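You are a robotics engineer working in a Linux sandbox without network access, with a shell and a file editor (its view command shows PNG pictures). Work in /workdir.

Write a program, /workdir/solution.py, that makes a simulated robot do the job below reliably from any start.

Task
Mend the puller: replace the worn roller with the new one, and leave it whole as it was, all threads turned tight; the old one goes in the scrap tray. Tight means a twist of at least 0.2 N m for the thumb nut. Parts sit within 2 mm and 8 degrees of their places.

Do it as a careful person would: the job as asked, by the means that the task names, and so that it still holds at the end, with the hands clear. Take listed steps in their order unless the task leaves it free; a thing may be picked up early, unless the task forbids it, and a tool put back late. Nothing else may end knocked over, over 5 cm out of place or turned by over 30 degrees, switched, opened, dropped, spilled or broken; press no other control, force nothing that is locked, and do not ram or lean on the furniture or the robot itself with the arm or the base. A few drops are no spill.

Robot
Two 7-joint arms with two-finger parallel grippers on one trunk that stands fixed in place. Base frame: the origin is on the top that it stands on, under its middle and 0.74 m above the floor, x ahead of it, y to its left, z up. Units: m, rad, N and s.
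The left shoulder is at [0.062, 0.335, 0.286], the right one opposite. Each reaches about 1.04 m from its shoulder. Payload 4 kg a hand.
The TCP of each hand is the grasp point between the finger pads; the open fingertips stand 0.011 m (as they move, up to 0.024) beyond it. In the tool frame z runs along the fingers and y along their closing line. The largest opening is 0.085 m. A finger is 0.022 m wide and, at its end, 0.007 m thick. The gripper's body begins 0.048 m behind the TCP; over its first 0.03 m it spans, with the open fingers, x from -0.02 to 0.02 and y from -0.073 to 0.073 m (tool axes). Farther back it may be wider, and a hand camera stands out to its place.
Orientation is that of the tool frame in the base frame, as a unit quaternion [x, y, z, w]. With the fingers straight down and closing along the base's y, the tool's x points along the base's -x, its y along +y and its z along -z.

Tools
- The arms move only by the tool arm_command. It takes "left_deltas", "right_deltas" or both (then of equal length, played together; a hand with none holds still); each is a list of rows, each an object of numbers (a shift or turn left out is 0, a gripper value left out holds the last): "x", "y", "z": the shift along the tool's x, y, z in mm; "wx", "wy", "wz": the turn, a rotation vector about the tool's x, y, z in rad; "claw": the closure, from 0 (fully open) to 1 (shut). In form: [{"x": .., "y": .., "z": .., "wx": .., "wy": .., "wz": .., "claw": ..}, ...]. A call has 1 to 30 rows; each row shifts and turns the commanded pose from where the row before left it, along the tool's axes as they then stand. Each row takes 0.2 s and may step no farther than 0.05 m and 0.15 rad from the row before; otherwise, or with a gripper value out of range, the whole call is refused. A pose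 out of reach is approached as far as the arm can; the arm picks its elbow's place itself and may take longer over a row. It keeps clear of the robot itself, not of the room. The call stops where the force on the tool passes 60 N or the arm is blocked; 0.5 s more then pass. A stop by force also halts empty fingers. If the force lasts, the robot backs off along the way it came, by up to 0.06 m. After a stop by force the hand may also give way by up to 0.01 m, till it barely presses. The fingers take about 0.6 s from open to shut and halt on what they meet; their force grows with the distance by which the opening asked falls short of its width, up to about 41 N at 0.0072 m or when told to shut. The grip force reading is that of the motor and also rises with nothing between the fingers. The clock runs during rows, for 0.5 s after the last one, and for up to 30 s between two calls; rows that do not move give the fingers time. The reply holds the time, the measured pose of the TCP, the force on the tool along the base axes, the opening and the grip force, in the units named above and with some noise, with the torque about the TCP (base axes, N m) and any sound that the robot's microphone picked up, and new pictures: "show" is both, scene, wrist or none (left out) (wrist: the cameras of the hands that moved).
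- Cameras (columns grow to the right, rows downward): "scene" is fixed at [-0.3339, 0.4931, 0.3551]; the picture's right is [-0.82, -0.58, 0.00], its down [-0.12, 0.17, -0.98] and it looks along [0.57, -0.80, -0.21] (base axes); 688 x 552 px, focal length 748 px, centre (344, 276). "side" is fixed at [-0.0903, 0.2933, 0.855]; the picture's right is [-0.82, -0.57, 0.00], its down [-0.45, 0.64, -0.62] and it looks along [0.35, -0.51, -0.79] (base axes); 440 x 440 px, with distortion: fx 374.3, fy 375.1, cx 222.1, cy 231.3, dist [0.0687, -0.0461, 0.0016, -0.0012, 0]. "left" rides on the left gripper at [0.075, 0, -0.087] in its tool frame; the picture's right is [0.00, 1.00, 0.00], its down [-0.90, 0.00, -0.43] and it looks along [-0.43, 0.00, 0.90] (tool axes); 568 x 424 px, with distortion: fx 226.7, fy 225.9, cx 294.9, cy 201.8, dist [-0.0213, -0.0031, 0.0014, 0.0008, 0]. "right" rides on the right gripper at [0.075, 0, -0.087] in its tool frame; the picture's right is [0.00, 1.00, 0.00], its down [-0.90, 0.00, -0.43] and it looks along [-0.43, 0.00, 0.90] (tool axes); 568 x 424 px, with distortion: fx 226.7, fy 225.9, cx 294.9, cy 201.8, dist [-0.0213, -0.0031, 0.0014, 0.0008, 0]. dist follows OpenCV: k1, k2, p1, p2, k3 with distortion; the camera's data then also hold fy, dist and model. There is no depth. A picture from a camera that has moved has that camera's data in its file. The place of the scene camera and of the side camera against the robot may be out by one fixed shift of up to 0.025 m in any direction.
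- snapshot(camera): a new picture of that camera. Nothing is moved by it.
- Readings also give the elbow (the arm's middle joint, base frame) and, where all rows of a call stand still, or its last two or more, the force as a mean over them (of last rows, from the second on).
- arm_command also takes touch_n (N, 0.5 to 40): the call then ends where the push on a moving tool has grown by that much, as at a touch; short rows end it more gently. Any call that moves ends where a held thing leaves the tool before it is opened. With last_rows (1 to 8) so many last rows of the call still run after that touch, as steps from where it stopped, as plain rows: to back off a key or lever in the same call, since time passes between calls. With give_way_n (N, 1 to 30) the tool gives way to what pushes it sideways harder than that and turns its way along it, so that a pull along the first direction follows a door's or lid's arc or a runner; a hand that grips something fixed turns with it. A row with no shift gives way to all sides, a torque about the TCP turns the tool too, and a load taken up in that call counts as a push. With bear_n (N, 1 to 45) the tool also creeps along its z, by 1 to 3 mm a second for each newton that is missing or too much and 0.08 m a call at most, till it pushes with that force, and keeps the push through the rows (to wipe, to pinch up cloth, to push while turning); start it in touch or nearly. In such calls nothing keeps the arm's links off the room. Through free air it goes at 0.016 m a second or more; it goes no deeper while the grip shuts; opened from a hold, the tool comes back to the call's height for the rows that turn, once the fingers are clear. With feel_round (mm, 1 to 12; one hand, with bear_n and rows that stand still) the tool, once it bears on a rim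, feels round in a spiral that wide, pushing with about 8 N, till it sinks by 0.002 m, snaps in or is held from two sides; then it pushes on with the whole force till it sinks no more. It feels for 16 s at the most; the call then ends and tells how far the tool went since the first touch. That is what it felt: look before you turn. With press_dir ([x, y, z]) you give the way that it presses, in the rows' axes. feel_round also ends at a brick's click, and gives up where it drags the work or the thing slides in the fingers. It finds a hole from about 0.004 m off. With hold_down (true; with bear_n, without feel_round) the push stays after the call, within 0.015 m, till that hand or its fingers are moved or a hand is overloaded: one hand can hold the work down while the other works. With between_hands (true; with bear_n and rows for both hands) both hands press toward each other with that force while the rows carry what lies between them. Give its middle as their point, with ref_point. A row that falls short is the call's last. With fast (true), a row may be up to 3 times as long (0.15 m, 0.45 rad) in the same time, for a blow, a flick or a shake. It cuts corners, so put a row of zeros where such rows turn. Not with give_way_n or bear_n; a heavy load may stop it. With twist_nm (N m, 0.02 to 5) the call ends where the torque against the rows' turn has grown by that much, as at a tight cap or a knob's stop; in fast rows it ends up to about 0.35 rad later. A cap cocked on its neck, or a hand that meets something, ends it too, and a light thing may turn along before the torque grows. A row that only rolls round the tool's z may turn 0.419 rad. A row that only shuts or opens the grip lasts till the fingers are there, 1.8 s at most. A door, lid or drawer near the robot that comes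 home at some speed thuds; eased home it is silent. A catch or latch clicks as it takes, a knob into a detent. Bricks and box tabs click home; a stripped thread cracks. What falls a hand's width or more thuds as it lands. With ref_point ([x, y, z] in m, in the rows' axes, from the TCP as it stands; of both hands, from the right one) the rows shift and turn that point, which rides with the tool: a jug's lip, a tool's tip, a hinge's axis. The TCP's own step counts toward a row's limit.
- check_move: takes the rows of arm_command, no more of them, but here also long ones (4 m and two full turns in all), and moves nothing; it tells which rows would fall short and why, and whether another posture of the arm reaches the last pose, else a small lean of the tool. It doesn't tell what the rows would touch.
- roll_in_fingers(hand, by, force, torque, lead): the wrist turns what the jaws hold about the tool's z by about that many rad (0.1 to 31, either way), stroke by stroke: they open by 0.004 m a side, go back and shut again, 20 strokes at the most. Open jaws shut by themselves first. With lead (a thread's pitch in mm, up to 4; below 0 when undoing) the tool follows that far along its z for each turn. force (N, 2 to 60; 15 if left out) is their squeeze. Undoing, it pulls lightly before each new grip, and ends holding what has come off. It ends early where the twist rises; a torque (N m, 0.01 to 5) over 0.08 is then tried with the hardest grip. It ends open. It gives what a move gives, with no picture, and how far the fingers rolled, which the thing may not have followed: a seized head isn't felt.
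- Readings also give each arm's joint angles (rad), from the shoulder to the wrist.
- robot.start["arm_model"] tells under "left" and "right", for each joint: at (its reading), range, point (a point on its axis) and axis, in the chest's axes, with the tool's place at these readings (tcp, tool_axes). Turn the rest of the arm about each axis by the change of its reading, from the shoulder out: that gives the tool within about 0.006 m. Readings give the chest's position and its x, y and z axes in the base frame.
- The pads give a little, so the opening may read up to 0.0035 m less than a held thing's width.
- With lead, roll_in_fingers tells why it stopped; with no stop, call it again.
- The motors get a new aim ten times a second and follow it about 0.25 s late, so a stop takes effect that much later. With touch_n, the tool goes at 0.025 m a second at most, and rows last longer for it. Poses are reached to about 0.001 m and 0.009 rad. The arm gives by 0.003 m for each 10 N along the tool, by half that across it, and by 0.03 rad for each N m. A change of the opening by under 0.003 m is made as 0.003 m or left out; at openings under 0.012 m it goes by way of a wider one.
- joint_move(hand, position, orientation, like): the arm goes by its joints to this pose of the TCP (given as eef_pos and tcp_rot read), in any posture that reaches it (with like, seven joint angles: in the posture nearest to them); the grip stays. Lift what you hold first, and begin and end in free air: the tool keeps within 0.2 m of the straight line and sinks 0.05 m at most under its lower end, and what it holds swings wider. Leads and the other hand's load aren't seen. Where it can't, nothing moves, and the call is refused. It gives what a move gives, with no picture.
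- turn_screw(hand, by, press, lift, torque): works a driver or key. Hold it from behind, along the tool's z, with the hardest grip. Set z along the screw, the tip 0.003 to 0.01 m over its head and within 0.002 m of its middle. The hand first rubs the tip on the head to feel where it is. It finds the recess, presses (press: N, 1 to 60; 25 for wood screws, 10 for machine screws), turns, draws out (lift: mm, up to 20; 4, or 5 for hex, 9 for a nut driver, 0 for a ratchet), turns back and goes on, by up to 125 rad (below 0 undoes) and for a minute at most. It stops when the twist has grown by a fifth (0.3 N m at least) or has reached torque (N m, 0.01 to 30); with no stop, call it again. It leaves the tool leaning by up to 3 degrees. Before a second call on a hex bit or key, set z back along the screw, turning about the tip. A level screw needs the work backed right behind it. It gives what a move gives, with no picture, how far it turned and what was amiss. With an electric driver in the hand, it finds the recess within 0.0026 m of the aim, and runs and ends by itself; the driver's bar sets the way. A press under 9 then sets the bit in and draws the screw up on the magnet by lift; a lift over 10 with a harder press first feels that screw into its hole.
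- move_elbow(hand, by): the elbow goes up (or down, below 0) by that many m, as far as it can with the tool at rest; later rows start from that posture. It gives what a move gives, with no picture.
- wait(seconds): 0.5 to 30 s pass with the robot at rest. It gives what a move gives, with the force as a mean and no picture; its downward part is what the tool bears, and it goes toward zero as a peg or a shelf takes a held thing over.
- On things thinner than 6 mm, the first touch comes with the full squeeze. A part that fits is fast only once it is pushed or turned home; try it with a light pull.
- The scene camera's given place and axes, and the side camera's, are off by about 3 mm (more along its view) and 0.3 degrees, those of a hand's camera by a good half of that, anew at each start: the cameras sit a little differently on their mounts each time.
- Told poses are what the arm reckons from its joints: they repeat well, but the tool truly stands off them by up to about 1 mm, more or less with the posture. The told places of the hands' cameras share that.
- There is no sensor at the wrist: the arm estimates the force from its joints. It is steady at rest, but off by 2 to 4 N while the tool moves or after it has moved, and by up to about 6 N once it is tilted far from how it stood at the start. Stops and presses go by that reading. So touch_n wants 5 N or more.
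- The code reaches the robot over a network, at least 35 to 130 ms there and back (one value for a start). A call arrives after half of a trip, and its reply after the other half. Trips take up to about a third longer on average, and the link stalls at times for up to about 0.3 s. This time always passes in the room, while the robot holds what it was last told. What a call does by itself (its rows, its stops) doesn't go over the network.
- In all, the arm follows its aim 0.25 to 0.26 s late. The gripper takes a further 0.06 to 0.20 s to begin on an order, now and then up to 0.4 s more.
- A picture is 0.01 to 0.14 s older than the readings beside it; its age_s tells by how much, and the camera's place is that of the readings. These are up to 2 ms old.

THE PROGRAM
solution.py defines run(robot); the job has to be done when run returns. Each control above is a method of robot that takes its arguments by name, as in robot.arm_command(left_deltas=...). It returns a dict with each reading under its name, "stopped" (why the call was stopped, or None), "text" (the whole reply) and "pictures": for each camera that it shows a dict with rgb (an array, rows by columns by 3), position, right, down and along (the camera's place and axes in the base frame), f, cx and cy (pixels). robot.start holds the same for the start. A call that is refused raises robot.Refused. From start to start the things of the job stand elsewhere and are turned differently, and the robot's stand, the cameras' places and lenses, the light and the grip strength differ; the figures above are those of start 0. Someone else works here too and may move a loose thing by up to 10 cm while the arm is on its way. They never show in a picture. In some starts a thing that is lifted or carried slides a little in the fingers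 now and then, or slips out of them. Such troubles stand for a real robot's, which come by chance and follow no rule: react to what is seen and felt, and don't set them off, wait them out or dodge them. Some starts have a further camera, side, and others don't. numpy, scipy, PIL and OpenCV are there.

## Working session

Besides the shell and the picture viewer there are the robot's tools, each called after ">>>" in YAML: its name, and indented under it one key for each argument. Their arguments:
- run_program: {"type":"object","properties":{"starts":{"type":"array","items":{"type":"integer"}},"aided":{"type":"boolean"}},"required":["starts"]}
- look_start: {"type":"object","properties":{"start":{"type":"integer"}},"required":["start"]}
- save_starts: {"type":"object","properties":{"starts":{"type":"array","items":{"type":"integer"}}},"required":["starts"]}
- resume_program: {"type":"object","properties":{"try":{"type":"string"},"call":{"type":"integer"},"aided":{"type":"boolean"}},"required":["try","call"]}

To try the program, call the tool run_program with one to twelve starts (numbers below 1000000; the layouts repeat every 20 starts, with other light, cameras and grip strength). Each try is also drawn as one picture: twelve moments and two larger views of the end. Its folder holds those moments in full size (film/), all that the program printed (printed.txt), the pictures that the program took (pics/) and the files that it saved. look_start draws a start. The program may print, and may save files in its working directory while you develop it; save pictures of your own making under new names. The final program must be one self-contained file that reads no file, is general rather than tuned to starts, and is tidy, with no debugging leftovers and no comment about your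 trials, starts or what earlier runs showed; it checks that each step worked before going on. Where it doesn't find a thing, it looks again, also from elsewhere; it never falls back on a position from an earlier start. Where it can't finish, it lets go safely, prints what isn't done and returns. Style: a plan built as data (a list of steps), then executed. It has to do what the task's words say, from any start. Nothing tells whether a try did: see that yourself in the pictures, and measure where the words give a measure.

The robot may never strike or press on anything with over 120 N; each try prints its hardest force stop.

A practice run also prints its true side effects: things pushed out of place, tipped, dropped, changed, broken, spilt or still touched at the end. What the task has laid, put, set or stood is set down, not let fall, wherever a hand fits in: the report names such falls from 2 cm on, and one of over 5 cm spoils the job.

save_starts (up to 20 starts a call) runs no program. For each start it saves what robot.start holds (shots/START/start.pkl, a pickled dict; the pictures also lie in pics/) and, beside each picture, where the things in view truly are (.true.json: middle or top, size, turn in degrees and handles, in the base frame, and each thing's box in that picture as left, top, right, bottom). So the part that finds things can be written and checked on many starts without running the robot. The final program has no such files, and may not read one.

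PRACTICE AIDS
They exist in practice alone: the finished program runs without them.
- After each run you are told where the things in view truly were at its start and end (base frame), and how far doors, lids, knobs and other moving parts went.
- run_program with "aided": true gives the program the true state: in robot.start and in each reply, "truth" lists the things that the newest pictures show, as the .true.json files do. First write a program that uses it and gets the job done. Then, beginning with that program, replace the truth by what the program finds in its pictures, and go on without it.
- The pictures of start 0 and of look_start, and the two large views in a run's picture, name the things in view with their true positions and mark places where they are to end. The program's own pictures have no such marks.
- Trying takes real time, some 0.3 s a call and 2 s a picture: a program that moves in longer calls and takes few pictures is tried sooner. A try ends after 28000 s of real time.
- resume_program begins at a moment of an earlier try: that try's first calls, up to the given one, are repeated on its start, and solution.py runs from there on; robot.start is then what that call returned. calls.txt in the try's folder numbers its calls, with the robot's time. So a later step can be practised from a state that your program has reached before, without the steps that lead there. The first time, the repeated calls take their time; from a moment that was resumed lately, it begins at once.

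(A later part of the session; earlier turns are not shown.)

```bash
cd /workdir && sed -n 1,420p src/d_job.py
```

```text
# ---------------------------------------------------------------- the job

SURVEY_SPOTS = [(0.30, -0.20), (0.24, -0.02), (0.24, 0.17)]
FURTHER_SPOTS = [(0.42, 0.05), (0.44, -0.16), (0.36, -0.36), (0.14, 0.04), (0.14, -0.10)]
SEARCH_STEPS = [(0, 0, 0.22), (0, -0.17, 0.24), (0, 0.17, 0.24), (-0.1, 0, 0.2), (0.1, 0, 0.2)]
SURVEY_HEIGHT, CLEAR_HEIGHT, HOVER = 0.33, 0.14, 0.055
STRAY = 0.35        # how far a lost thing may have got
SLACK = 0.014       # the fingers open this much wider than a part
HOME_YAW = -np.pi / 2
READY, ASIDE = np.array([0.30, -0.20, 0.38, HOME_YAW, 0]), np.array([0.40, 0.45, 0.42, 0.9, 0])
YAWS = HOME_YAW + np.radians(np.arange(-240, 136, 15))
LEANS = np.radians(np.arange(-40, 41, 5))
SLIGHT_LEAN = 0.2   # with no more than this the hand has room to put a part on
TURN_UP = np.radians([45, -35])     # going from one of these leans to the other turns a fallen part up
NUDGES = [(0, 0), (0.001, 0), (-0.001, 0), (0, 0.001), (0, -0.001)]
TIGHT = 0.25        # N m; more than is asked, as the wrist's reading is rough


@dataclass
class Hold:
    """How a part sits in the hand: its origin and its axes in the tool's frame, and how to set it down."""
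    name: str
    origin: np.ndarray
    axes: np.ndarray
    turn: float             # the hand's yaw less the part's heading
    lean: float
    fallen: bool = False
    early: float = 0.0      # how far above the table it was last stopped

    @property
    def hull(self):
        return self.origin + KINDS[self.name].hull @ self.axes.T

    def place(self, pose, floor=0.0):
        middle = pose[:3] + tool_axes(pose) @ self.hull.mean(0)
        top = np.array([*middle[:2], floor + KINDS[self.name].height])
        return Place(top, pose[3] - self.turn, LYING if self.fallen else 0.0)

    def poses(self, spots, floor, yaws, leans):
        """The poses that stand the part on floor with its middle over spots."""
        poses = np.stack(np.broadcast_arrays(spots[..., 0], spots[..., 1], floor, yaws, leans), -1).astype(float)
        hull = self.hull @ tool_axes(poses).swapaxes(-1, -2)
        poses[..., :2] -= hull[..., :2].mean(-2)
        poses[..., 2] -= hull[..., 2].min(-1)
        return poses


class Job:
    def __init__(self, robot):
        self.arm, self.idle_arm = Arm(robot, "right"), Arm(robot, "left")
        self.bench = Bench(self.arm.shoulder, self.idle_arm.shoulder)
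        self.places = self.bench.places
        self.mount = np.zeros(6)
        self.hold = None
        self.seated, self.parked = set(), set()
        self.reserved = {}
        self.blocked = []
        self.tried, self.failed = [], []    # the poses chosen in this attempt at a step, and in those before it

    # ---- the steps of the plan

    def make_room(self):
        """Put the left hand aside and unfold the right arm."""
        self.idle_arm.unfold(ASIDE)
        self.arm.unfold(READY)

    def survey(self):
        """Look over the table from above: find the puller, the new roller, the tray and the bare places."""
        views, found = [], {}
        wanted = {"gear cover": 0.075, "new roller": NEW_ROLLER.height, "scrap tray": TRAY.height}
        for number, spot in enumerate(SURVEY_SPOTS + FURTHER_SPOTS, 1):
            self.arm.move(np.array([*spot, SURVEY_HEIGHT, HOME_YAW, 0]))
            views.append(self.arm.view(self.mount))
            self.bench.bare |= views[-1].bare_table(self.bench.points)
            if number < len(SURVEY_SPOTS):
                continue
            area = self.bench.enclosed()
            for (name, top), view in product(wanted.items(), views):
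                seen = match(view, KINDS[name], np.array([0.27, -0.05, top]), 0.38,
                             lambda points: self.bench.at(area, points), headings_of(KINDS[name], 0.002), 0.002)
                found[name] = max(found.get(name, seen), seen, key=lambda result: result[0])
            views = []
            if min(score for score, _ in found.values()) > 0.4:
                break
        else:
            raise Trouble("not seen: " + ", ".join(name for name, (score, _) in found.items() if score <= 0.4))
        self.places.update({name: place for name, (_, place) in found.items()})
        cover = self.places["gear cover"]
        self.bench.puller = Place(cover.top * [1, 1, 0], cover.heading)

    def measure_puller(self):
        """Look at the puller with the hand turned three ways, which gives its place and the camera's mount."""
        bench, views, sightings = self.bench, [], []
        for turn, along, height in ((0, 0, 0.19), (0, -0.04, 0.125), (-1, 0, 0.125), (-2, 0.04, 0.125), (0, 0, 0.125)):
            pose = np.array([*bench.on_puller(0, along, height), self.puller_yaw() + turn * np.pi / 2, 0])
            if not views:
                self.arm.move(pose + UP * (SURVEY_HEIGHT - height))
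            self.arm.move(pose)
            views.append(self.arm.view(self.mount))
            headings = bench.puller.heading + np.radians(np.arange(-6, 6.1, 1.5))
            score, place = match(views[-1], COVER, bench.on_puller(0, 0, 0.075), 0.02, anywhere, headings, 0.001)
            sightings += [(*place.top[:2], place.heading)] if score > 0.3 else []
        if len(sightings) < 3:
            raise Trouble("the gear cover does not show from near")
        edges, start = whole_puller_edges(), np.mean(sightings, axis=0)

        def scene(numbers):
            return [(view.mounted(numbers[3:]), placed(edges, [*numbers[:2], 0], turned(numbers[2]))) for view in views]

        fits = [fit(scene, [*start + [0, 0, flip], *np.zeros(6)], [0.01, 0.01, 0.05] + [0.002] * 3 + [0.003] * 3,
                    (7, 5, 3, 2, 1.5, 1.5)) for flip in (0, np.pi)]
        numbers, share = max(fits, key=lambda result: result[1])
        if share < 0.6:
            raise Trouble("the puller does not look as it should")
        bench.puller, self.mount = Place(np.array([*numbers[:2], 0]), numbers[2]), numbers[3:]
        self.seated = set(PARTS) - {"new roller"}
        self.places.update({name: self.seat(name) for name in self.seated})
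        bench.map_strangers()

    def reserve_room(self, name):
        """Keep a place on the table free for a large part, before the small ones take up the room."""
        top = np.array([0, 0, fingertip(KINDS[name].width) - KINDS[name].depth])
        turn = self.puller_yaw() - self.bench.puller.heading
        hold = Hold(name, top, tool_axes([0, 0, 0, turn, 0]).T, turn, 0.0)
        self.reserved[name] = KINDS[name].block(hold.place(self.first_open(self.parking_poses(hold))), 0.004)

    def unscrew(self, name):
        """Turn a thumb nut off its thread, half a turn at a stroke, till a light pull lifts it."""
        if name not in self.seated:
            return
        arm, place = self.arm, self.places[name]
        self.reach_round(name, self.puller_yaw() - 0.75 * np.pi)
        for _ in range(30):
            rise = min(THREAD_PITCH / 2, self.resting_place(name).top[2] - place.top[2])
            arm.roll(np.pi, opening=0, after=rise)
            self.check_grip(name)
            place.top[2] += rise
            if rise < THREAD_PITCH / 2 and self.nut_is_free():
                self.take_hold(name)
                return
            arm.roll(-np.pi, opening=NUT.width + 0.01)
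        raise Trouble(f"the {name} does not come off")

    def take_off(self, name):
        """Stand a part on the table."""
        if name not in self.parked:
            self.fetch(name)
            self.set_aside()

    def scrap(self, name):
        """Set a part down in the middle of the scrap tray. One that lies in there out of reach may stay."""
        if not self.hold:
            self.look_for("scrap tray")
            try:
                self.grasp(name)
            except NoRoom:
                if self.in_tray(name):
                    return
                raise
        self.lift()
        for _ in range(4):
            tray = self.places["scrap tray"]
            yaws, leans = np.array(list(product(YAWS, LEANS))).T
            poses = self.hold.poses(tray.top, TRAY_FLOOR, yaws, leans)
            pose = self.first_open(self.ranked(poses, hand_balls(KINDS[name].width + SLACK)))
            self.travel(pose + UP * 0.09)
            if not self.locate(self.arm.view(self.mount), "scrap tray"):
                self.search("scrap tray")
            if np.linalg.norm(self.places["scrap tray"].top - tray.top) < 0.006:
                break
        else:
            raise Trouble("the scrap tray does not stay put")
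        self.travel(pose + UP * 0.03)
        self.set_down(pose, self.hold.place(pose, TRAY_FLOOR))

    def put_on(self, name):
        """Thread a part onto its shaft or studs and lower it onto its seat."""
        arm, kind, seat = self.arm, KINDS[name], self.resting_place(name)
        if self.hold:
            self.set_aside()
        self.fetch(name)
        entry = SHAFT_TOP if PARTS[name][1] in (WHEEL_SHAFT, ROLLER_SHAFT) else STUD_TOP
        for nudge in NUDGES:
            self.travel(self.over_seat(seat, entry + 0.008))
            self.check_hold()
            shift = np.array([*nudge, 0, 0, 0])
            self.carry(self.over_seat(seat, entry + 0.003) + shift, 0.004)
            arm.push(self.over_seat(seat, entry - 0.005) + shift, 0.002)
            self.check_grip(name)
            if arm.tcp[2] - arm.pose[2] < 0.0025:
                break
            arm.push(self.over_seat(seat, entry + 0.008) + shift, 0.004)
        else:
            raise Trouble(f"the {name} does not go on")
        pose = self.over_seat(seat, seat.top[2] - kind.height)
        if not kind.round:
            pose[:2] = self.middle_of_play()
        for _ in range(4):
            if self.lower(pose) < 0.0025:
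                break
            arm.feel_round()
        else:
            raise Trouble(f"the {name} does not go down to its seat")
        self.let_go(name, seat)
        self.seated.add(name)

    def screw_tight(self, name):
        """Run a thumb nut down its thread, half a turn at a stroke, and tighten it."""
        if name not in self.seated:
            self.put_on(name)
        arm, place, seat = self.arm, self.places[name], self.seat(name)
        self.reach_round(name, self.puller_yaw() + 0.25 * np.pi)
        engaged = place.top[2] < self.resting_place(name).top[2]
        for _ in range(30):
            start, to_go = arm.pose.copy(), place.top[2] - seat.top[2]
            press, fall, nearly = 0 if engaged else 0.002, min(THREAD_PITCH / 2, to_go), to_go < THREAD_PITCH
            resisted = arm.roll(-np.pi, opening=0, before=-press, after=press - fall, twist_nm=0.3 if nearly else 1)
            self.check_grip(name)
            engaged = engaged or not self.nut_is_free()
            place.top[2] -= fall * engaged
            if nearly and (resisted or to_go == fall) and self.tighten(start):
                self.let_go(name, seat)
                return
            arm.roll(start[3] - arm.pose[3], opening=NUT.width + 0.01)
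            if resisted or nearly or not engaged:
                arm.move(start - UP * fall * engaged)
        raise Trouble(f"the {name} does not get tight")

    def check_work(self):
        """See that the worn roller is still in the tray and that the puller looks whole."""
        self.look_for("scrap tray")
        self.look_for("worn roller")
        if not self.in_tray("worn roller"):
            self.scrap("worn roller")
        view, edges = self.look_at(self.bench.on_puller(0, 0, STUD_TOP), 0.055), whole_puller_edges()
        _, share = fit(lambda shift: [(view, placed(edges, self.bench.puller.top + shift, self.bench.puller.axes))],
                       np.zeros(3), [0.001] * 3)
        if share < 0.55:
            raise Trouble("the puller does not look whole")

    def withdraw(self):
        self.travel(np.array([*SURVEY_SPOTS[1], SURVEY_HEIGHT, HOME_YAW, 0]))

    # ---- when a step fails

    def back_off(self):
        """Get the hand clear of the work."""
        arm = self.arm
        self.tried, self.failed = [], self.failed + self.tried
        if self.hold and not self.grips(self.hold.name):
            self.lose(self.hold.name)
        if not self.hold:
            arm.fingers(arm.opening + 0.01)
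        if arm.pose[2] < CLEAR_HEIGHT:
            arm.push(arm.pose + UP * (CLEAR_HEIGHT - arm.pose[2]), 0.012)

    def lose(self, name):
        """Count a part as fallen somewhere below the hand; a fallen part is searched for before it is taken."""
        self.hold, self.places[name] = None, Place(self.arm.tcp * [1, 1, 0], tilt=LYING)
        self.seated.discard(name)
        self.parked.discard(name)

    def make_way(self, name, trouble):
        """Get at a part that is out of sight or reach: take off what is over the puller's base, or slide it clear."""
        over = [other for other in PARTS if other in self.seated and "roller" not in other]
        if over and (isinstance(trouble, NotSeen) or self.bench.floor(self.places[name].top, [name]) == BASE_TOP):
            trouble.detour = [("reserve_room", other) for other in over if not KINDS[other].round]
            trouble.detour += [("take_off", other) for other in [*over, name]]
            trouble.detour += [("put_on", other) for other in reversed(over) if "new roller" in self.seated]
        elif isinstance(trouble, NoRoom) and not (name == "worn roller" and self.in_tray(name)):
            self.draw_clear(name)

    def give_up(self):
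        """Put down what is in the hand, on the table or else right where it is, and leave the table."""
        for move in (self.set_aside, self.lower_and_open, self.withdraw):
            try:
                if self.hold or (move == self.withdraw and self.bench.gap is not None):
                    move()
            except Trouble as trouble:
                print(f"While letting go: {trouble}")

    def lower_and_open(self):
        self.arm.push(self.arm.pose - UP * self.foot_height(), 0.004, touch_n=8)
        self.hold = None
        self.back_off()

    # ---- the puller

    def seat(self, name):
        _, along, top = PARTS[name]
        return Place(self.bench.on_puller(0, along, top), self.bench.puller.heading)

    def resting_place(self, name):
        """Where a part comes to rest on the puller: on its seat, or for a nut on the start of the thread."""
        place = self.seat(name)
        place.top[2] += THREAD_LENGTH * (KINDS[name] is NUT)
        return place

    def puller_yaw(self):
        """The yaw at which the fingers close across the puller."""
        return HOME_YAW + wrapped(2 * self.bench.puller.heading) / 2

    def wrong_way(self, name, turn):
        """Whether the wrist would have to turn right round to put on a plate that it holds at that turn."""
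        return (np.cos(self.bench.puller.heading + turn - self.puller_yaw()) < 0) & (not KINDS[name].round)

    def over_seat(self, seat, floor):
        """The pose that has the held part over its seat with its foot at the height of floor."""
        yaw = self.puller_yaw()
        if not KINDS[self.hold.name].round:
            yaw = handy(seat.heading + self.hold.turn)
        return self.hold.poses(seat.top, floor, yaw, self.hold.lean)

    def middle_of_play(self):
        """Feel how far a plate shifts each way on the thin ends of the studs, and go to the middle of that."""
        arm, pose = self.arm, self.arm.pose.copy()
        for axis in (0, 1):
            ends = []
            for shift in (0.002, -0.002):
                arm.push(pose + shift * np.eye(5)[axis], 0.002)
                ends.append(arm.tcp[axis])
            pose[axis] = np.mean(ends)
        arm.push(pose, 0.002)
        return pose[:2]

    def nut_is_free(self):
        """Pull lightly at the nut in the fingers: it follows only if it is off its thread."""
        arm, pose, height = self.arm, self.arm.pose.copy(), self.arm.tcp[2]
        arm.push(pose + UP * 0.0035, 0.002)
        followed = arm.tcp[2] - height
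        arm.push(pose, 0.002)
        return followed > 0.0022

    def tighten(self, start):
        """Grip the nut anew and turn on slowly till the fingers slip. Tells whether the twist showed it tight."""
        arm = self.arm
        arm.roll(start[3] - arm.pose[3], opening=NUT.width + 0.01)
        arm.move(start)
        twists = []
        for number in range(13):
            arm.roll(-0.08, opening=0 if number == 4 else None, rate=0.05)
            twists.append(arm.twist)
        arm.roll(-0.5, rate=0.05)
        free, gripped = np.mean(twists[1:4]), np.array(twists[4:-1])
        return (gripped[1:] + gripped[:-1]).max() / 2 - free > TIGHT

    # ---- finding things

    def locate(self, view, name):
        """Measure a thing near where it is thought to be. Tells whether it is there."""
        kind, place = KINDS[name], self.places[name]
        headings = [0.0] if kind.round else place.heading + np.radians(np.arange(-9, 9.1, 1.5))
        # Straight edges still match when a thing is shifted along them, so such a thing is sought more widely.
        score, seen = match(view, kind, place.top, 0.012 if kind.round else kind.radius, anywhere, headings, 0.001)
        if score < 0.35 or np.linalg.norm(seen.top - place.top) > 0.018:
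            return False

        def scene(numbers):
            return [(view, placed(kind.edges, [*numbers[:2], place.top[2]], turned(numbers[2])))]

        fits = [fit(scene, [*seen.top[:2], seen.heading + flip], [0.003, 0.003, 0 if kind.round else 0.05],
                    blur=kind.blur) for flip in ((0,) if kind.round else (0, np.pi))]
        (x, y, heading), share = max(fits, key=lambda result: result[1])
        if share < 0.3:
            return False
        self.places[name] = Place(np.array([x, y, place.top[2]]), heading)
        return True

    def hiding(self, spot, poses):
        """How much something stands between a spot and the camera at each pose, from 0 (not at all) to 1.5."""
        eyes = poses[..., :3] + tool_axes(poses) @ CAMERA_PLACE
        return 60 * (0.015 - self.bench.clearance(np.linspace(spot, eyes, 9)[2:]).min(0)).clip(0, 0.025)

    def look_at(self, spot, distance, yaws=YAWS):
        """A view of a spot from above, with the fingertips and all else beside the line of sight."""
        further, yaws, leans = np.array(list(product((0, 0.035, 0.07), yaws, LEANS))).T
        poses = np.stack(np.broadcast_arrays(*spot, yaws, leans), -1)
        axes = tool_axes(poses)
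        poses[:, :3] -= 0.025 * axes[..., 0] + (distance + further[:, None]) * axes[..., 2]
        costs = 5 * further + self.hiding(spot, poses)
        self.travel(self.first_open(self.ranked(poses, self.balls() + [0, 0, 0, 0.008], costs=costs, rise=0), rise=0))
        return self.arm.view(self.mount)

    def look_for(self, name):
        if self.places[name].tilt or not self.locate(self.look_at(self.places[name].top, 0.11), name):
            self.search(name)

    def in_tray(self, name):
        return self.bench.beside(np.array([TRAY.block(self.places["scrap tray"])]), self.places[name].top)[0] < -0.01

    def search(self, name):
        """Look for a thing that is not where it was: there, round about, and then all over the table."""
        if name in PARTS and self.fell_onto_seat(name):
            return
        last, examined = self.places[name].top * [1, 1, 0], []
        for x, y, height in [*last + SEARCH_STEPS, *((*spot, SURVEY_HEIGHT) for spot in SURVEY_SPOTS + FURTHER_SPOTS)]:
            spot = np.array([x, y, 0])
            try:
                points = self.sightings(self.look_at(spot, height), name, spot, 0.25)[:3]
                for point in sorted(points, key=lambda point: np.linalg.norm((point.top - last)[:2]) > 0.015):
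                    if all(np.linalg.norm(point.top - other.top) > 0.015 for other in examined):
                        examined.append(point)
                        if self.examine(name, point):
                            return
            except Trouble:
                self.back_off()
        raise NotSeen(f"the {name} is nowhere to be seen")

    def fell_onto_seat(self, name):
        """Feel whether a part that was lost over its seat has fallen onto it."""
        lost, seat = self.places[name], self.resting_place(name)
        if np.linalg.norm((lost.top - seat.top)[:2]) > 0.02:
            return False
        self.places[name] = seat
        try:
            self.reach_round(name, self.puller_yaw())
            self.arm.fingers(0)
            self.check_grip(name)
            self.seated.add(name)
```

```bash
cd /workdir && sed -n 420,829p src/d_job.py
```

```text
            self.seated.add(name)
        except Trouble:
            self.places[name] = lost
        self.back_off()
        return name in self.seated

    def sightings(self, view, name, around, span):
        """The places in a view that look like a thing and are not taken by another, best first.

        Flat and pale things are sought upright, by their edges; round ones by their colour, however they lie.
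        """
        kind, bench, found = KINDS[name], self.bench, []
        others = {other: place for other, place in self.places.items() if other != name}
        rivals = [other for other in others
                  if KINDS[other].tint == kind.tint or KINDS[other].round and other not in self.seated]
        taken = np.array(bench.robot + [KINDS[other].block(others[other]) for other in rivals if KINDS[other].round])

        def allowed(points):
            in_sight = bench.from_strangers(np.linspace(points, view.eye, 6)[:4]).min(0) > 0
            near = np.linalg.norm(points - self.places[name].top, axis=-1) < STRAY
            return in_sight & near & (bench.beside(taken, points).min(-1) > 0)

        def floor(points):
            return bench.floor(points, [name])

        if not kind.round or kind.tint == PALE:
            step, top = 0.0012 if kind.round else 0.002, around * [1, 1, 0] + [0, 0, kind.height]
            score, place = match(view, kind, top, span, allowed, headings_of(kind, step), step, floor)
            found += [place] if score > (0.55 if kind.round else 0.5) else []
        if kind.round:
            hidden = [others[other].top + KINDS[other].hull * 1.15 for other in rivals]
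            found += [Place(point, tilt=LYING) for point in patches(view, kind, around, span, allowed, floor, hidden)
                      if kind.tint != PALE or floor(point) == BASE_TOP]
        return found

    def examine(self, name, sighting):
        """Look closely at a sighting of a thing, from two sides if it may have tumbled. Tells whether it is there."""
        kind, lost = KINDS[name], self.places[name]
        if not sighting.tilt:
            view = self.look_at(sighting.top, 0.11)
            self.places[name] = sighting
            if self.locate(view, name):
                return True
            self.places[name] = lost
            return False
        views = [self.look_at(sighting.top, 0.07)]
        for seen in self.sightings(views[0], name, sighting.top, 0.025)[:1]:
            views.append(self.look_at(seen.top, 0.07, YAWS[np.cos(YAWS - self.arm.pose[3]) < 0.3]))
            self.places[name] = posture(views, kind, seen.top, lambda spot: self.bench.floor(spot, [name])) or lost
        return self.places[name] is not lost

    # ---- getting about

    def balls(self):
        """The hand as it is now, with what it holds."""
        balls = hand_balls(self.arm.opening)
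        if self.hold:
            balls = np.vstack([balls, np.pad(self.hold.hull, ((0, 0), (0, 1)))])
        return balls

    def way_to(self, pose):
        """A free way to a pose: level and as low as may be, straight or else by way of the puller; or None."""
        start, balls = self.arm.pose, self.balls()
        if np.linalg.norm((pose - start) * [1, 1, 0, 0.1, 0.3]) < 0.006:
            return [pose]
        hub, room_now = self.bench.on_puller(0.035, 0, 0), self.bench.room(start[None], balls)
        heights = np.arange(min(start[2], pose[2]), 0.36, 0.01)
        heights = sorted([start[2], pose[2], *heights], key=lambda z: abs(z - start[2]) + abs(z - pose[2]) - z / 99)
        for height, corners in product(heights, ([start, pose], [start, [*hub, *start[3:]], [*hub, *pose[3:]], pose])):
            corners = np.array(corners)
            corners[:, 2] = height
            poses = np.concatenate([np.linspace(a, b, int(np.linalg.norm((b - a) * [1, 1, 0, 0.1, 0.3]) / 0.008) + 2)
                                    for a, b in zip(corners, corners[1:])])
            if self.arm.reaches(poses[1:]).all():
                room = self.bench.room(poses, balls)
                wanted = np.clip(min(room[0], room[-1]) - 0.001, 0.004 + 0.008 * (height < 0.12), 0.012)
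                gaining = room > room_now - 0.001 + 0.002 * np.arange(len(room))
                if ((room > wanted) | gaining & (height >= 0.12)).all():
                    return [*corners, pose]
        return None

    def travel(self, pose):
        way = self.way_to(pose)
        if way is None:
            raise NoRoom("there is no free way for the hand")
        for waypoint in way:
            if abs(waypoint - self.arm.pose).max() > 0.0003:
                self.carry(waypoint)

    def untwist(self):
        """Bring the empty arm back to its usual posture if it has left it; failing that, it goes on as it is."""
        if self.arm.twisted:
            try:
                self.travel(READY)
                self.arm.unfold(READY)
            except Trouble:
                self.back_off()

    def carry(self, pose, step=0.04):
        self.arm.move(pose, step)
        if self.hold:
            self.check_grip(self.hold.name)

    def ranked(self, poses, balls, without=(), costs=0.0, rise=HOVER):
        """Those poses that are in reach and leave room for the hand: roomy, upright and untried ones first."""
        costs = costs + 0.05 * abs(poses[:, 3] - HOME_YAW) + abs(poses[:, 4]) + 0.3 * (poses[:, 4] != 0)
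        costs = costs + 0.25 * sum(alike(poses, pose) for pose in self.failed)
        reached = self.arm.reaches(poses) & self.arm.reaches(poses + UP * rise)
        poses, costs = poses[reached], costs[reached]
        room = self.bench.room(poses, balls, without) if len(poses) else costs
        order = np.argsort(costs + 40 * (0.010 - room).clip(0) + 200 * (0.004 - room).clip(0))
        return poses[order[room[order] > 0]]

    def first_open(self, poses, rise=HOVER):
        """The first of poses that the arm can get over and go down to."""
        for _ in range(15):
            if not len(poses):
                break
            way = self.way_to(poses[0] + UP * rise)
            if way is not None and self.arm.can_follow(way + [poses[0]]):
                self.tried.append(poses[0])
                return poses[0]
            poses = poses[~alike(poses, poses[0])]
        raise NoRoom("there is no room for the hand")

    # ---- taking and putting

    def grasps(self, name, yaws, leans, shares=1.0):
        """The poses that have the fingers round a part where it is, down to at most shares of its height."""
        kind, place = KINDS[name], self.places[name]
        depth = kind.tall(place.tilt) - 0.0015 - FINGER_WIDTH / 2 * abs(np.sin(leans))
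        depth = np.minimum(depth, np.minimum(shares * kind.tall(place.tilt), 0.028 if place.tilt else kind.depth))
        poses = np.stack(np.broadcast_arrays(*place.top[:2], place.top[2] - depth / 2, yaws, leans), -1).astype(float)
        ahead = depth / 2 / np.cos(leans) - fingertip(kind.width)
        poses[..., :3] += tool_axes(poses)[..., 2] * np.asarray(ahead)[..., None]
        return poses

    def turning_grasp(self, name, yaw, leans):
        """The pose round a fallen part at the first lean whose fingertips just clear the floor at both leans."""
        kind, place, tool = KINDS[name], self.places[name], tool_axes([0, 0, 0, yaw, leans[0]])
        hull = (kind.origin(place) + kind.hull @ place.axes.T) @ tool
        ups = np.column_stack([np.sin(leans), -np.cos(leans)])
        x, z = np.linalg.solve(ups, (hull[:, ::2] @ ups.T).min(0) + 0.0015 + FINGER_WIDTH / 2 * abs(ups[:, 0]))
        return np.array([*tool @ [x, hull[:, 1].mean(), z - fingertip(kind.width)], yaw, leans[0]])

    def reach_round(self, name, yaw):
        """Bring the open fingers round a part that is on the puller."""
        pose = self.grasps(name, yaw, 0.0)
        self.untwist()
        self.arm.fingers(KINDS[name].width + SLACK)
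        self.travel(pose + UP * (0.105 + fingertip(KINDS[name].width) - pose[2]))
        self.descend(pose)

    def descend(self, pose):
        self.arm.move(pose, 0.01, touch_n=10)

    def fetch(self, name):
        """Have a part upright in a nearly upright hand, clear of the table and the puller."""
        for _ in range(6):
            if not self.hold:
                self.grasp(name)
            self.lift()
            if abs(self.hold.lean) < SLIGHT_LEAN and not self.hold.fallen:
                return
            self.set_aside()
        raise Trouble(f"the {name} cannot be taken upright")

    def grasp(self, name):
        """Find a part and shut the fingers on it. Where that fails, make it easier for the next attempt."""
        try:
            if self.places[name].tilt:
                self.search(name)
            self.untwist()
            if name in self.seated and KINDS[name] is NUT:
                self.unscrew(name)
                return
            if name in self.seated:
                self.reach_round(name, self.puller_yaw())
            elif self.places[name].tilt:
                self.reach_round_fallen(name)
            else:
                self.reach_round_loose(name)
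        except (NotSeen, NoRoom) as trouble:
            if name not in self.seated:
                self.make_way(name, trouble)
            raise
        self.arm.fingers(0)
        self.check_grip(name)
        self.take_hold(name)

    def draw_clear(self, name):
        """Put the shut fingers on top of a part that has no room round it, and slide it to where it has more."""
        arm, bench, kind, place = self.arm, self.bench, KINDS[name], self.places[name]
        outline, blocks = kind.origin(place) + kind.hull @ place.axes.T, bench.blocks([name])
        underneath = (bench.beside(blocks, place.top) < 0) & (blocks[:, 6] < outline[:, 2].min() + 0.002)
        blocks = blocks[~underneath]
        poses = np.array([[*place.top[:2], place.top[2] + fingertip(0), yaw, 0] for yaw in YAWS])
        arm.fingers(0)
        pose = self.first_open(self.ranked(poses, hand_balls(0), [name]))

        def margin(shift):
            points, way = outline + shift[:3], np.linspace(pose, pose + shift, 6)
            if not arm.reaches(way).all() or bench.room(way, hand_balls(0), [name]).min() < 0:
                return -np.inf
            return min(0.035, bench.beside(blocks, points).min(), bench.at(bench.gap, points).min())

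        shifts = [way * np.array([np.cos(angle), np.sin(angle), 0, 0, 0])
                  for angle, way in product(np.arange(16) * np.pi / 8, (0.025, 0.05))]
        shift = max(shifts, key=lambda shift: margin(shift) + margin(shift / 2))
        if margin(shift) > -np.inf:
            self.travel(pose + UP * HOVER)
            if arm.push(pose - UP * 0.004, 0.004, touch_n=6) and not arm.push(arm.pose - UP * 0.003):
                arm.push(arm.pose + shift, 0.004, touch_n=20)
            self.lose(name)

    def lift(self):
        foot = self.foot_height()
        clear = STUD_TOP + 0.013 if foot > BASE_TOP / 2 else 0.03 if self.hold.fallen else 0.015
        if foot < clear:
            self.carry(self.arm.pose + UP * (clear - foot), 0.01)

    def reach_round_fallen(self, name):
        """Bring the open fingers round a fallen part: leaning so as to turn it up, or else just to move it."""
        kind, place = KINDS[name], self.places[name]
        yaws = YAWS if abs(np.sin(place.tilt)) < 0.4 else place.heading + np.pi * np.arange(-4, 3)
        turning = [self.turning_grasp(name, yaw, TURN_UP[::way]) for yaw, way in product(yaws, (1, -1))
                   if place.tilt == UPSIDE_DOWN or place.tilt == LYING
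                   and (not kind.hub or way * np.cos(yaw - place.heading) > 0)]
        if abs(np.sin(place.tilt)) > 0.9:
            yaws = np.r_[yaws, yaws + np.pi / 2]
        yaws, leans, shares = np.array(list(product(yaws, LEANS[abs(LEANS) < 0.55], (1, 0.65)))).T
        poses = np.vstack([*turning, self.grasps(name, yaws, leans, shares)])
        costs = np.r_[np.zeros(len(turning)), 4 - 2 * shares]
        self.arm.fingers(kind.width + SLACK)
        pose = self.first_open(self.ranked(poses, hand_balls(kind.width + SLACK), [name], costs))
        self.travel(pose + UP * HOVER)
        self.descend(pose)

    def reach_round_loose(self, name):
        """Bring the open fingers round a part that stands loose, watching it on the way down."""
        arm, kind = self.arm, KINDS[name]
        arm.fingers(kind.width + SLACK)
        for _ in range(5):
            place, just_over = self.places[name], UP * (kind.depth + 0.008)
            across = place.heading + np.pi * np.arange(-3.5, 3)
            poses = self.grasps(name, *np.array(list(product(YAWS if kind.round else across, LEANS))).T)
            costs = 0.2 * self.hiding(place.top, poses + just_over)
            costs += 3 * self.wrong_way(name, poses[:, 3] - place.heading)
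            pose = self.first_open(self.ranked(poses, hand_balls(kind.width + SLACK), [name], costs))
            self.travel(pose + UP * HOVER)
            if self.stays_put(name):
                turn = 0 if kind.round else wrapped(2 * (self.places[name].heading - place.heading)) / 2
                pose = self.grasps(name, pose[3] + turn, pose[4])
                arm.move(pose + just_over)
                if self.hiding(place.top, arm.pose) or self.stays_put(name):
                    self.descend(pose)
                    return
        raise Trouble(f"the {name} does not stay put")

    def stays_put(self, name):
        """Measure a part anew. Tells whether it is still just where it was."""
        before = self.places[name]
        if not self.locate(self.arm.view(self.mount), name):
            self.lose(name)
            raise Trouble(f"the {name} is not where it was")
        turn = 0 if KINDS[name].round else wrapped(2 * (self.places[name].heading - before.heading)) / 2
        return np.linalg.norm(self.places[name].top - before.top) < 0.003 and abs(turn) < 0.05

    def foot_height(self):
        return (self.arm.pose[:3] + self.hold.hull @ self.arm.axes.T)[:, 2].min()

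    def take_hold(self, name):
        arm, kind, place = self.arm, KINDS[name], self.places.pop(name)
        yaw, lean = arm.pose[3], arm.pose[4] if abs(arm.pose[4]) > 0.03 else 0.0
        axes = tool_axes([0, 0, 0, yaw, lean]).T @ place.axes
        origin = (kind.origin(place) - arm.tcp) @ arm.axes
        origin[1] = axes[1, 2] * kind.height / 2
        if place.tilt and abs(lean) > 0.56:
            lean = TURN_UP.sum() - lean
        self.hold = Hold(name, origin, axes, yaw - place.heading, lean, bool(place.tilt))
        self.seated.discard(name)
        self.parked.discard(name)

    def grips(self, name):
        """Whether the opening fits the part; one that lies on its side may be held by its ends."""
        kind, fallen = KINDS[name], self.hold.fallen if self.hold else self.places[name].tilt
        return any(abs(self.arm.opening - size) < 0.004 for size in (kind.width, kind.height if fallen else -1))

    def check_grip(self, name):
        if not self.grips(name):
            self.lose(name)
            raise Trouble(f"the {name} is not between the fingers")

    def check_hold(self):
        """See that the part still sits in the fingers as it was taken."""
        hold, kind, view = self.hold, KINDS[self.hold.name], self.arm.view(self.mount)
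        edges = kind.edges_from((CAMERA_PLACE - hold.origin) @ hold.axes) if kind.smooth else kind.edges

        def scene(numbers):
            axes = Rotation.from_rotvec([0, *numbers[3:]]).as_matrix() @ hold.axes
            return [(view, placed(placed(edges, hold.origin + numbers[:3], axes), view.tcp, view.tool))]

        doubt = [0.003, 0.0005, 0, 0, 0] if kind.round else [0.003, 0.0005, 0.0005, 0.05, 0.01]
        fits = [fit(scene, [slide, 0, 0, 0, 0], doubt, (5, 3, 2, 1.5), kind.blur) for slide in (0, 0.003, 0.006, 0.009)]
        numbers, share = max(fits, key=lambda result: result[1])
        if abs(numbers[0]) > 0.0015 or abs(numbers[3]) > 0.035 or share < 0.25:
            raise Trouble(f"the {hold.name} has slid in the fingers")

    def parking_poses(self, hold):
        """The poses that stand a held part on a bare place with room round it, the best ones first."""
        kind, bench = KINDS[hold.name], self.bench
        spots = bench.points[::3, ::3][bench.bare[::3, ::3] & (bench.gap[::3, ::3] > 0.04)]
        spots = spots[(np.linalg.norm(spots[:, :2] - self.arm.shoulder[:2], axis=1) < 0.67) & (spots[:, 0] > 0)]
        taken = [*bench.blocks(), *self.blocked, *(block for name, block in self.reserved.items() if name != hold.name)]
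        if "new roller" in self.places:
            taken.append(NEW_ROLLER.block(self.places["new roller"], 0.012))
        clearance = np.minimum(bench.beside(np.array(taken), bench.points).min(-1), bench.gap + 0.008)
        choices = []
        for yaw in HOME_YAW + np.radians([0, -45, -90, 45] if kind.round else np.arange(-150, 91, 15)):
            outline = spots[:, None] + kind.hull[kind.hull[:, 2] == 0] @ turned(yaw - hold.turn).T
            margin = bench.at(clearance, outline).min(-1)
            free = (margin > 0.009) & (bench.at(bench.bare, outline).mean(-1) > 0.7)
            costs = np.linalg.norm(spots - bench.on_puller(0.035, 0, 0), axis=1) + 2 * (margin < 0.018)
            choices.append(np.column_stack([hold.poses(spots[free], 0, yaw, hold.lean), costs[free]]))
        choices, balls = np.concatenate(choices), hand_balls(kind.width + SLACK)
        poses, costs = np.hsplit(choices[self.arm.reaches(choices[:, :5] * [1, 1, 1, 1, 0])], [5])
        handy_later = [self.arm.reaches(grasps) & (bench.room(grasps, balls) > 0.005)
                       for grasps in self.next_grasps(hold, poses)]
        return self.ranked(poses, balls, costs=costs[:, 0] + ~np.any(handy_later, axis=0))

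    def next_grasps(self, hold, poses):
        """The grasps that are wanted next, once poses have set a part down: to turn it up, or to put it on."""
        x, y, z, yaws, _ = poses.T
        if hold.fallen:
            ways = [(0.025, yaws - hold.turn + flip, lean) for flip, lean in zip((0, np.pi), TURN_UP)]
        else:
            ways = [(z, yaws + np.pi * self.wrong_way(hold.name, hold.turn), 0)]
        return [np.stack(np.broadcast_arrays(x, y, z, handy(yaws), lean), -1) for z, yaws, lean in ways]

    def set_aside(self):
        """Stand the held part on the table."""
        pose = self.first_open(self.parking_poses(self.hold), rise=0.035)
        self.travel(pose + UP * 0.035)
        self.reserved.pop(self.hold.name, None)
        self.set_down(pose, self.hold.place(pose))

    def lower(self, pose):
        """Lower the held part till it touches. Tells how far the hand is left above the pose."""
        self.arm.push(pose - UP * 0.001, 0.004, touch_n=10)
        self.check_grip(self.hold.name)
        return self.arm.tcp[2] - pose[2]

    def set_down(self, pose, place):
        """Lower the held part till it stands, let go of it and see that it is in its place.

        A part that is stopped early meets something, unless it is stopped just as early in another place.
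        """
        hold, early = self.hold, self.lower(pose)
        if early > 0.006 and abs(early - hold.early) > 0.003:
            hold.early = early
            self.blocked.append(KINDS[hold.name].block(place))
            raise Trouble(f"something is in the way of the {hold.name}")
        self.let_go(hold.name, place)
        if hold.fallen:
            return
        if not self.locate(self.arm.view(self.mount), hold.name):
            self.lose(hold.name)
            raise Trouble(f"the {hold.name} does not stand where it was put")
        self.parked.add(hold.name)

    def let_go(self, name, place):
        self.hold, self.places[name] = None, place
        self.arm.fingers(KINDS[name].width + SLACK)
        self.arm.rise(HOVER)


def handy(yaw):
    """The same yaw within the turn that the wrist can make."""
    return YAWS.mean() + wrapped(yaw - YAWS.mean())


def alike(poses, pose):
    return np.linalg.norm((poses - pose) * [1, 1, 0.3, 0.06, 0.2], axis=1) < 0.025


def anywhere(points):
    return True


def headings_of(kind, step):
    """The headings to try in a search with pixels of that size."""
    return [0.0] if kind.round else np.arange(-np.pi / 2, np.pi / 2, 2 * step / kind.radius)


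def run(robot):
    job, steps, failures, all_failures = Job(robot), list(PLAN), 0, 0
    while steps and failures < ATTEMPTS and all_failures < ALL_ATTEMPTS:
        action, *things = steps[0]
        try:
            getattr(job, action)(*things)
            steps, failures, job.tried, job.failed = steps[1:], 0, [], []
        except Trouble as trouble:
            print(f"{action}: {trouble}")
            steps, failures, all_failures = [*trouble.detour, *steps], failures + 1, all_failures + 1
            job.back_off()
    if steps:
        job.give_up()
        print("Not done:", "; ".join(" ".join(step) for step in steps))
    else:
        print("The puller is mended and the worn roller is in the scrap tray.")
```

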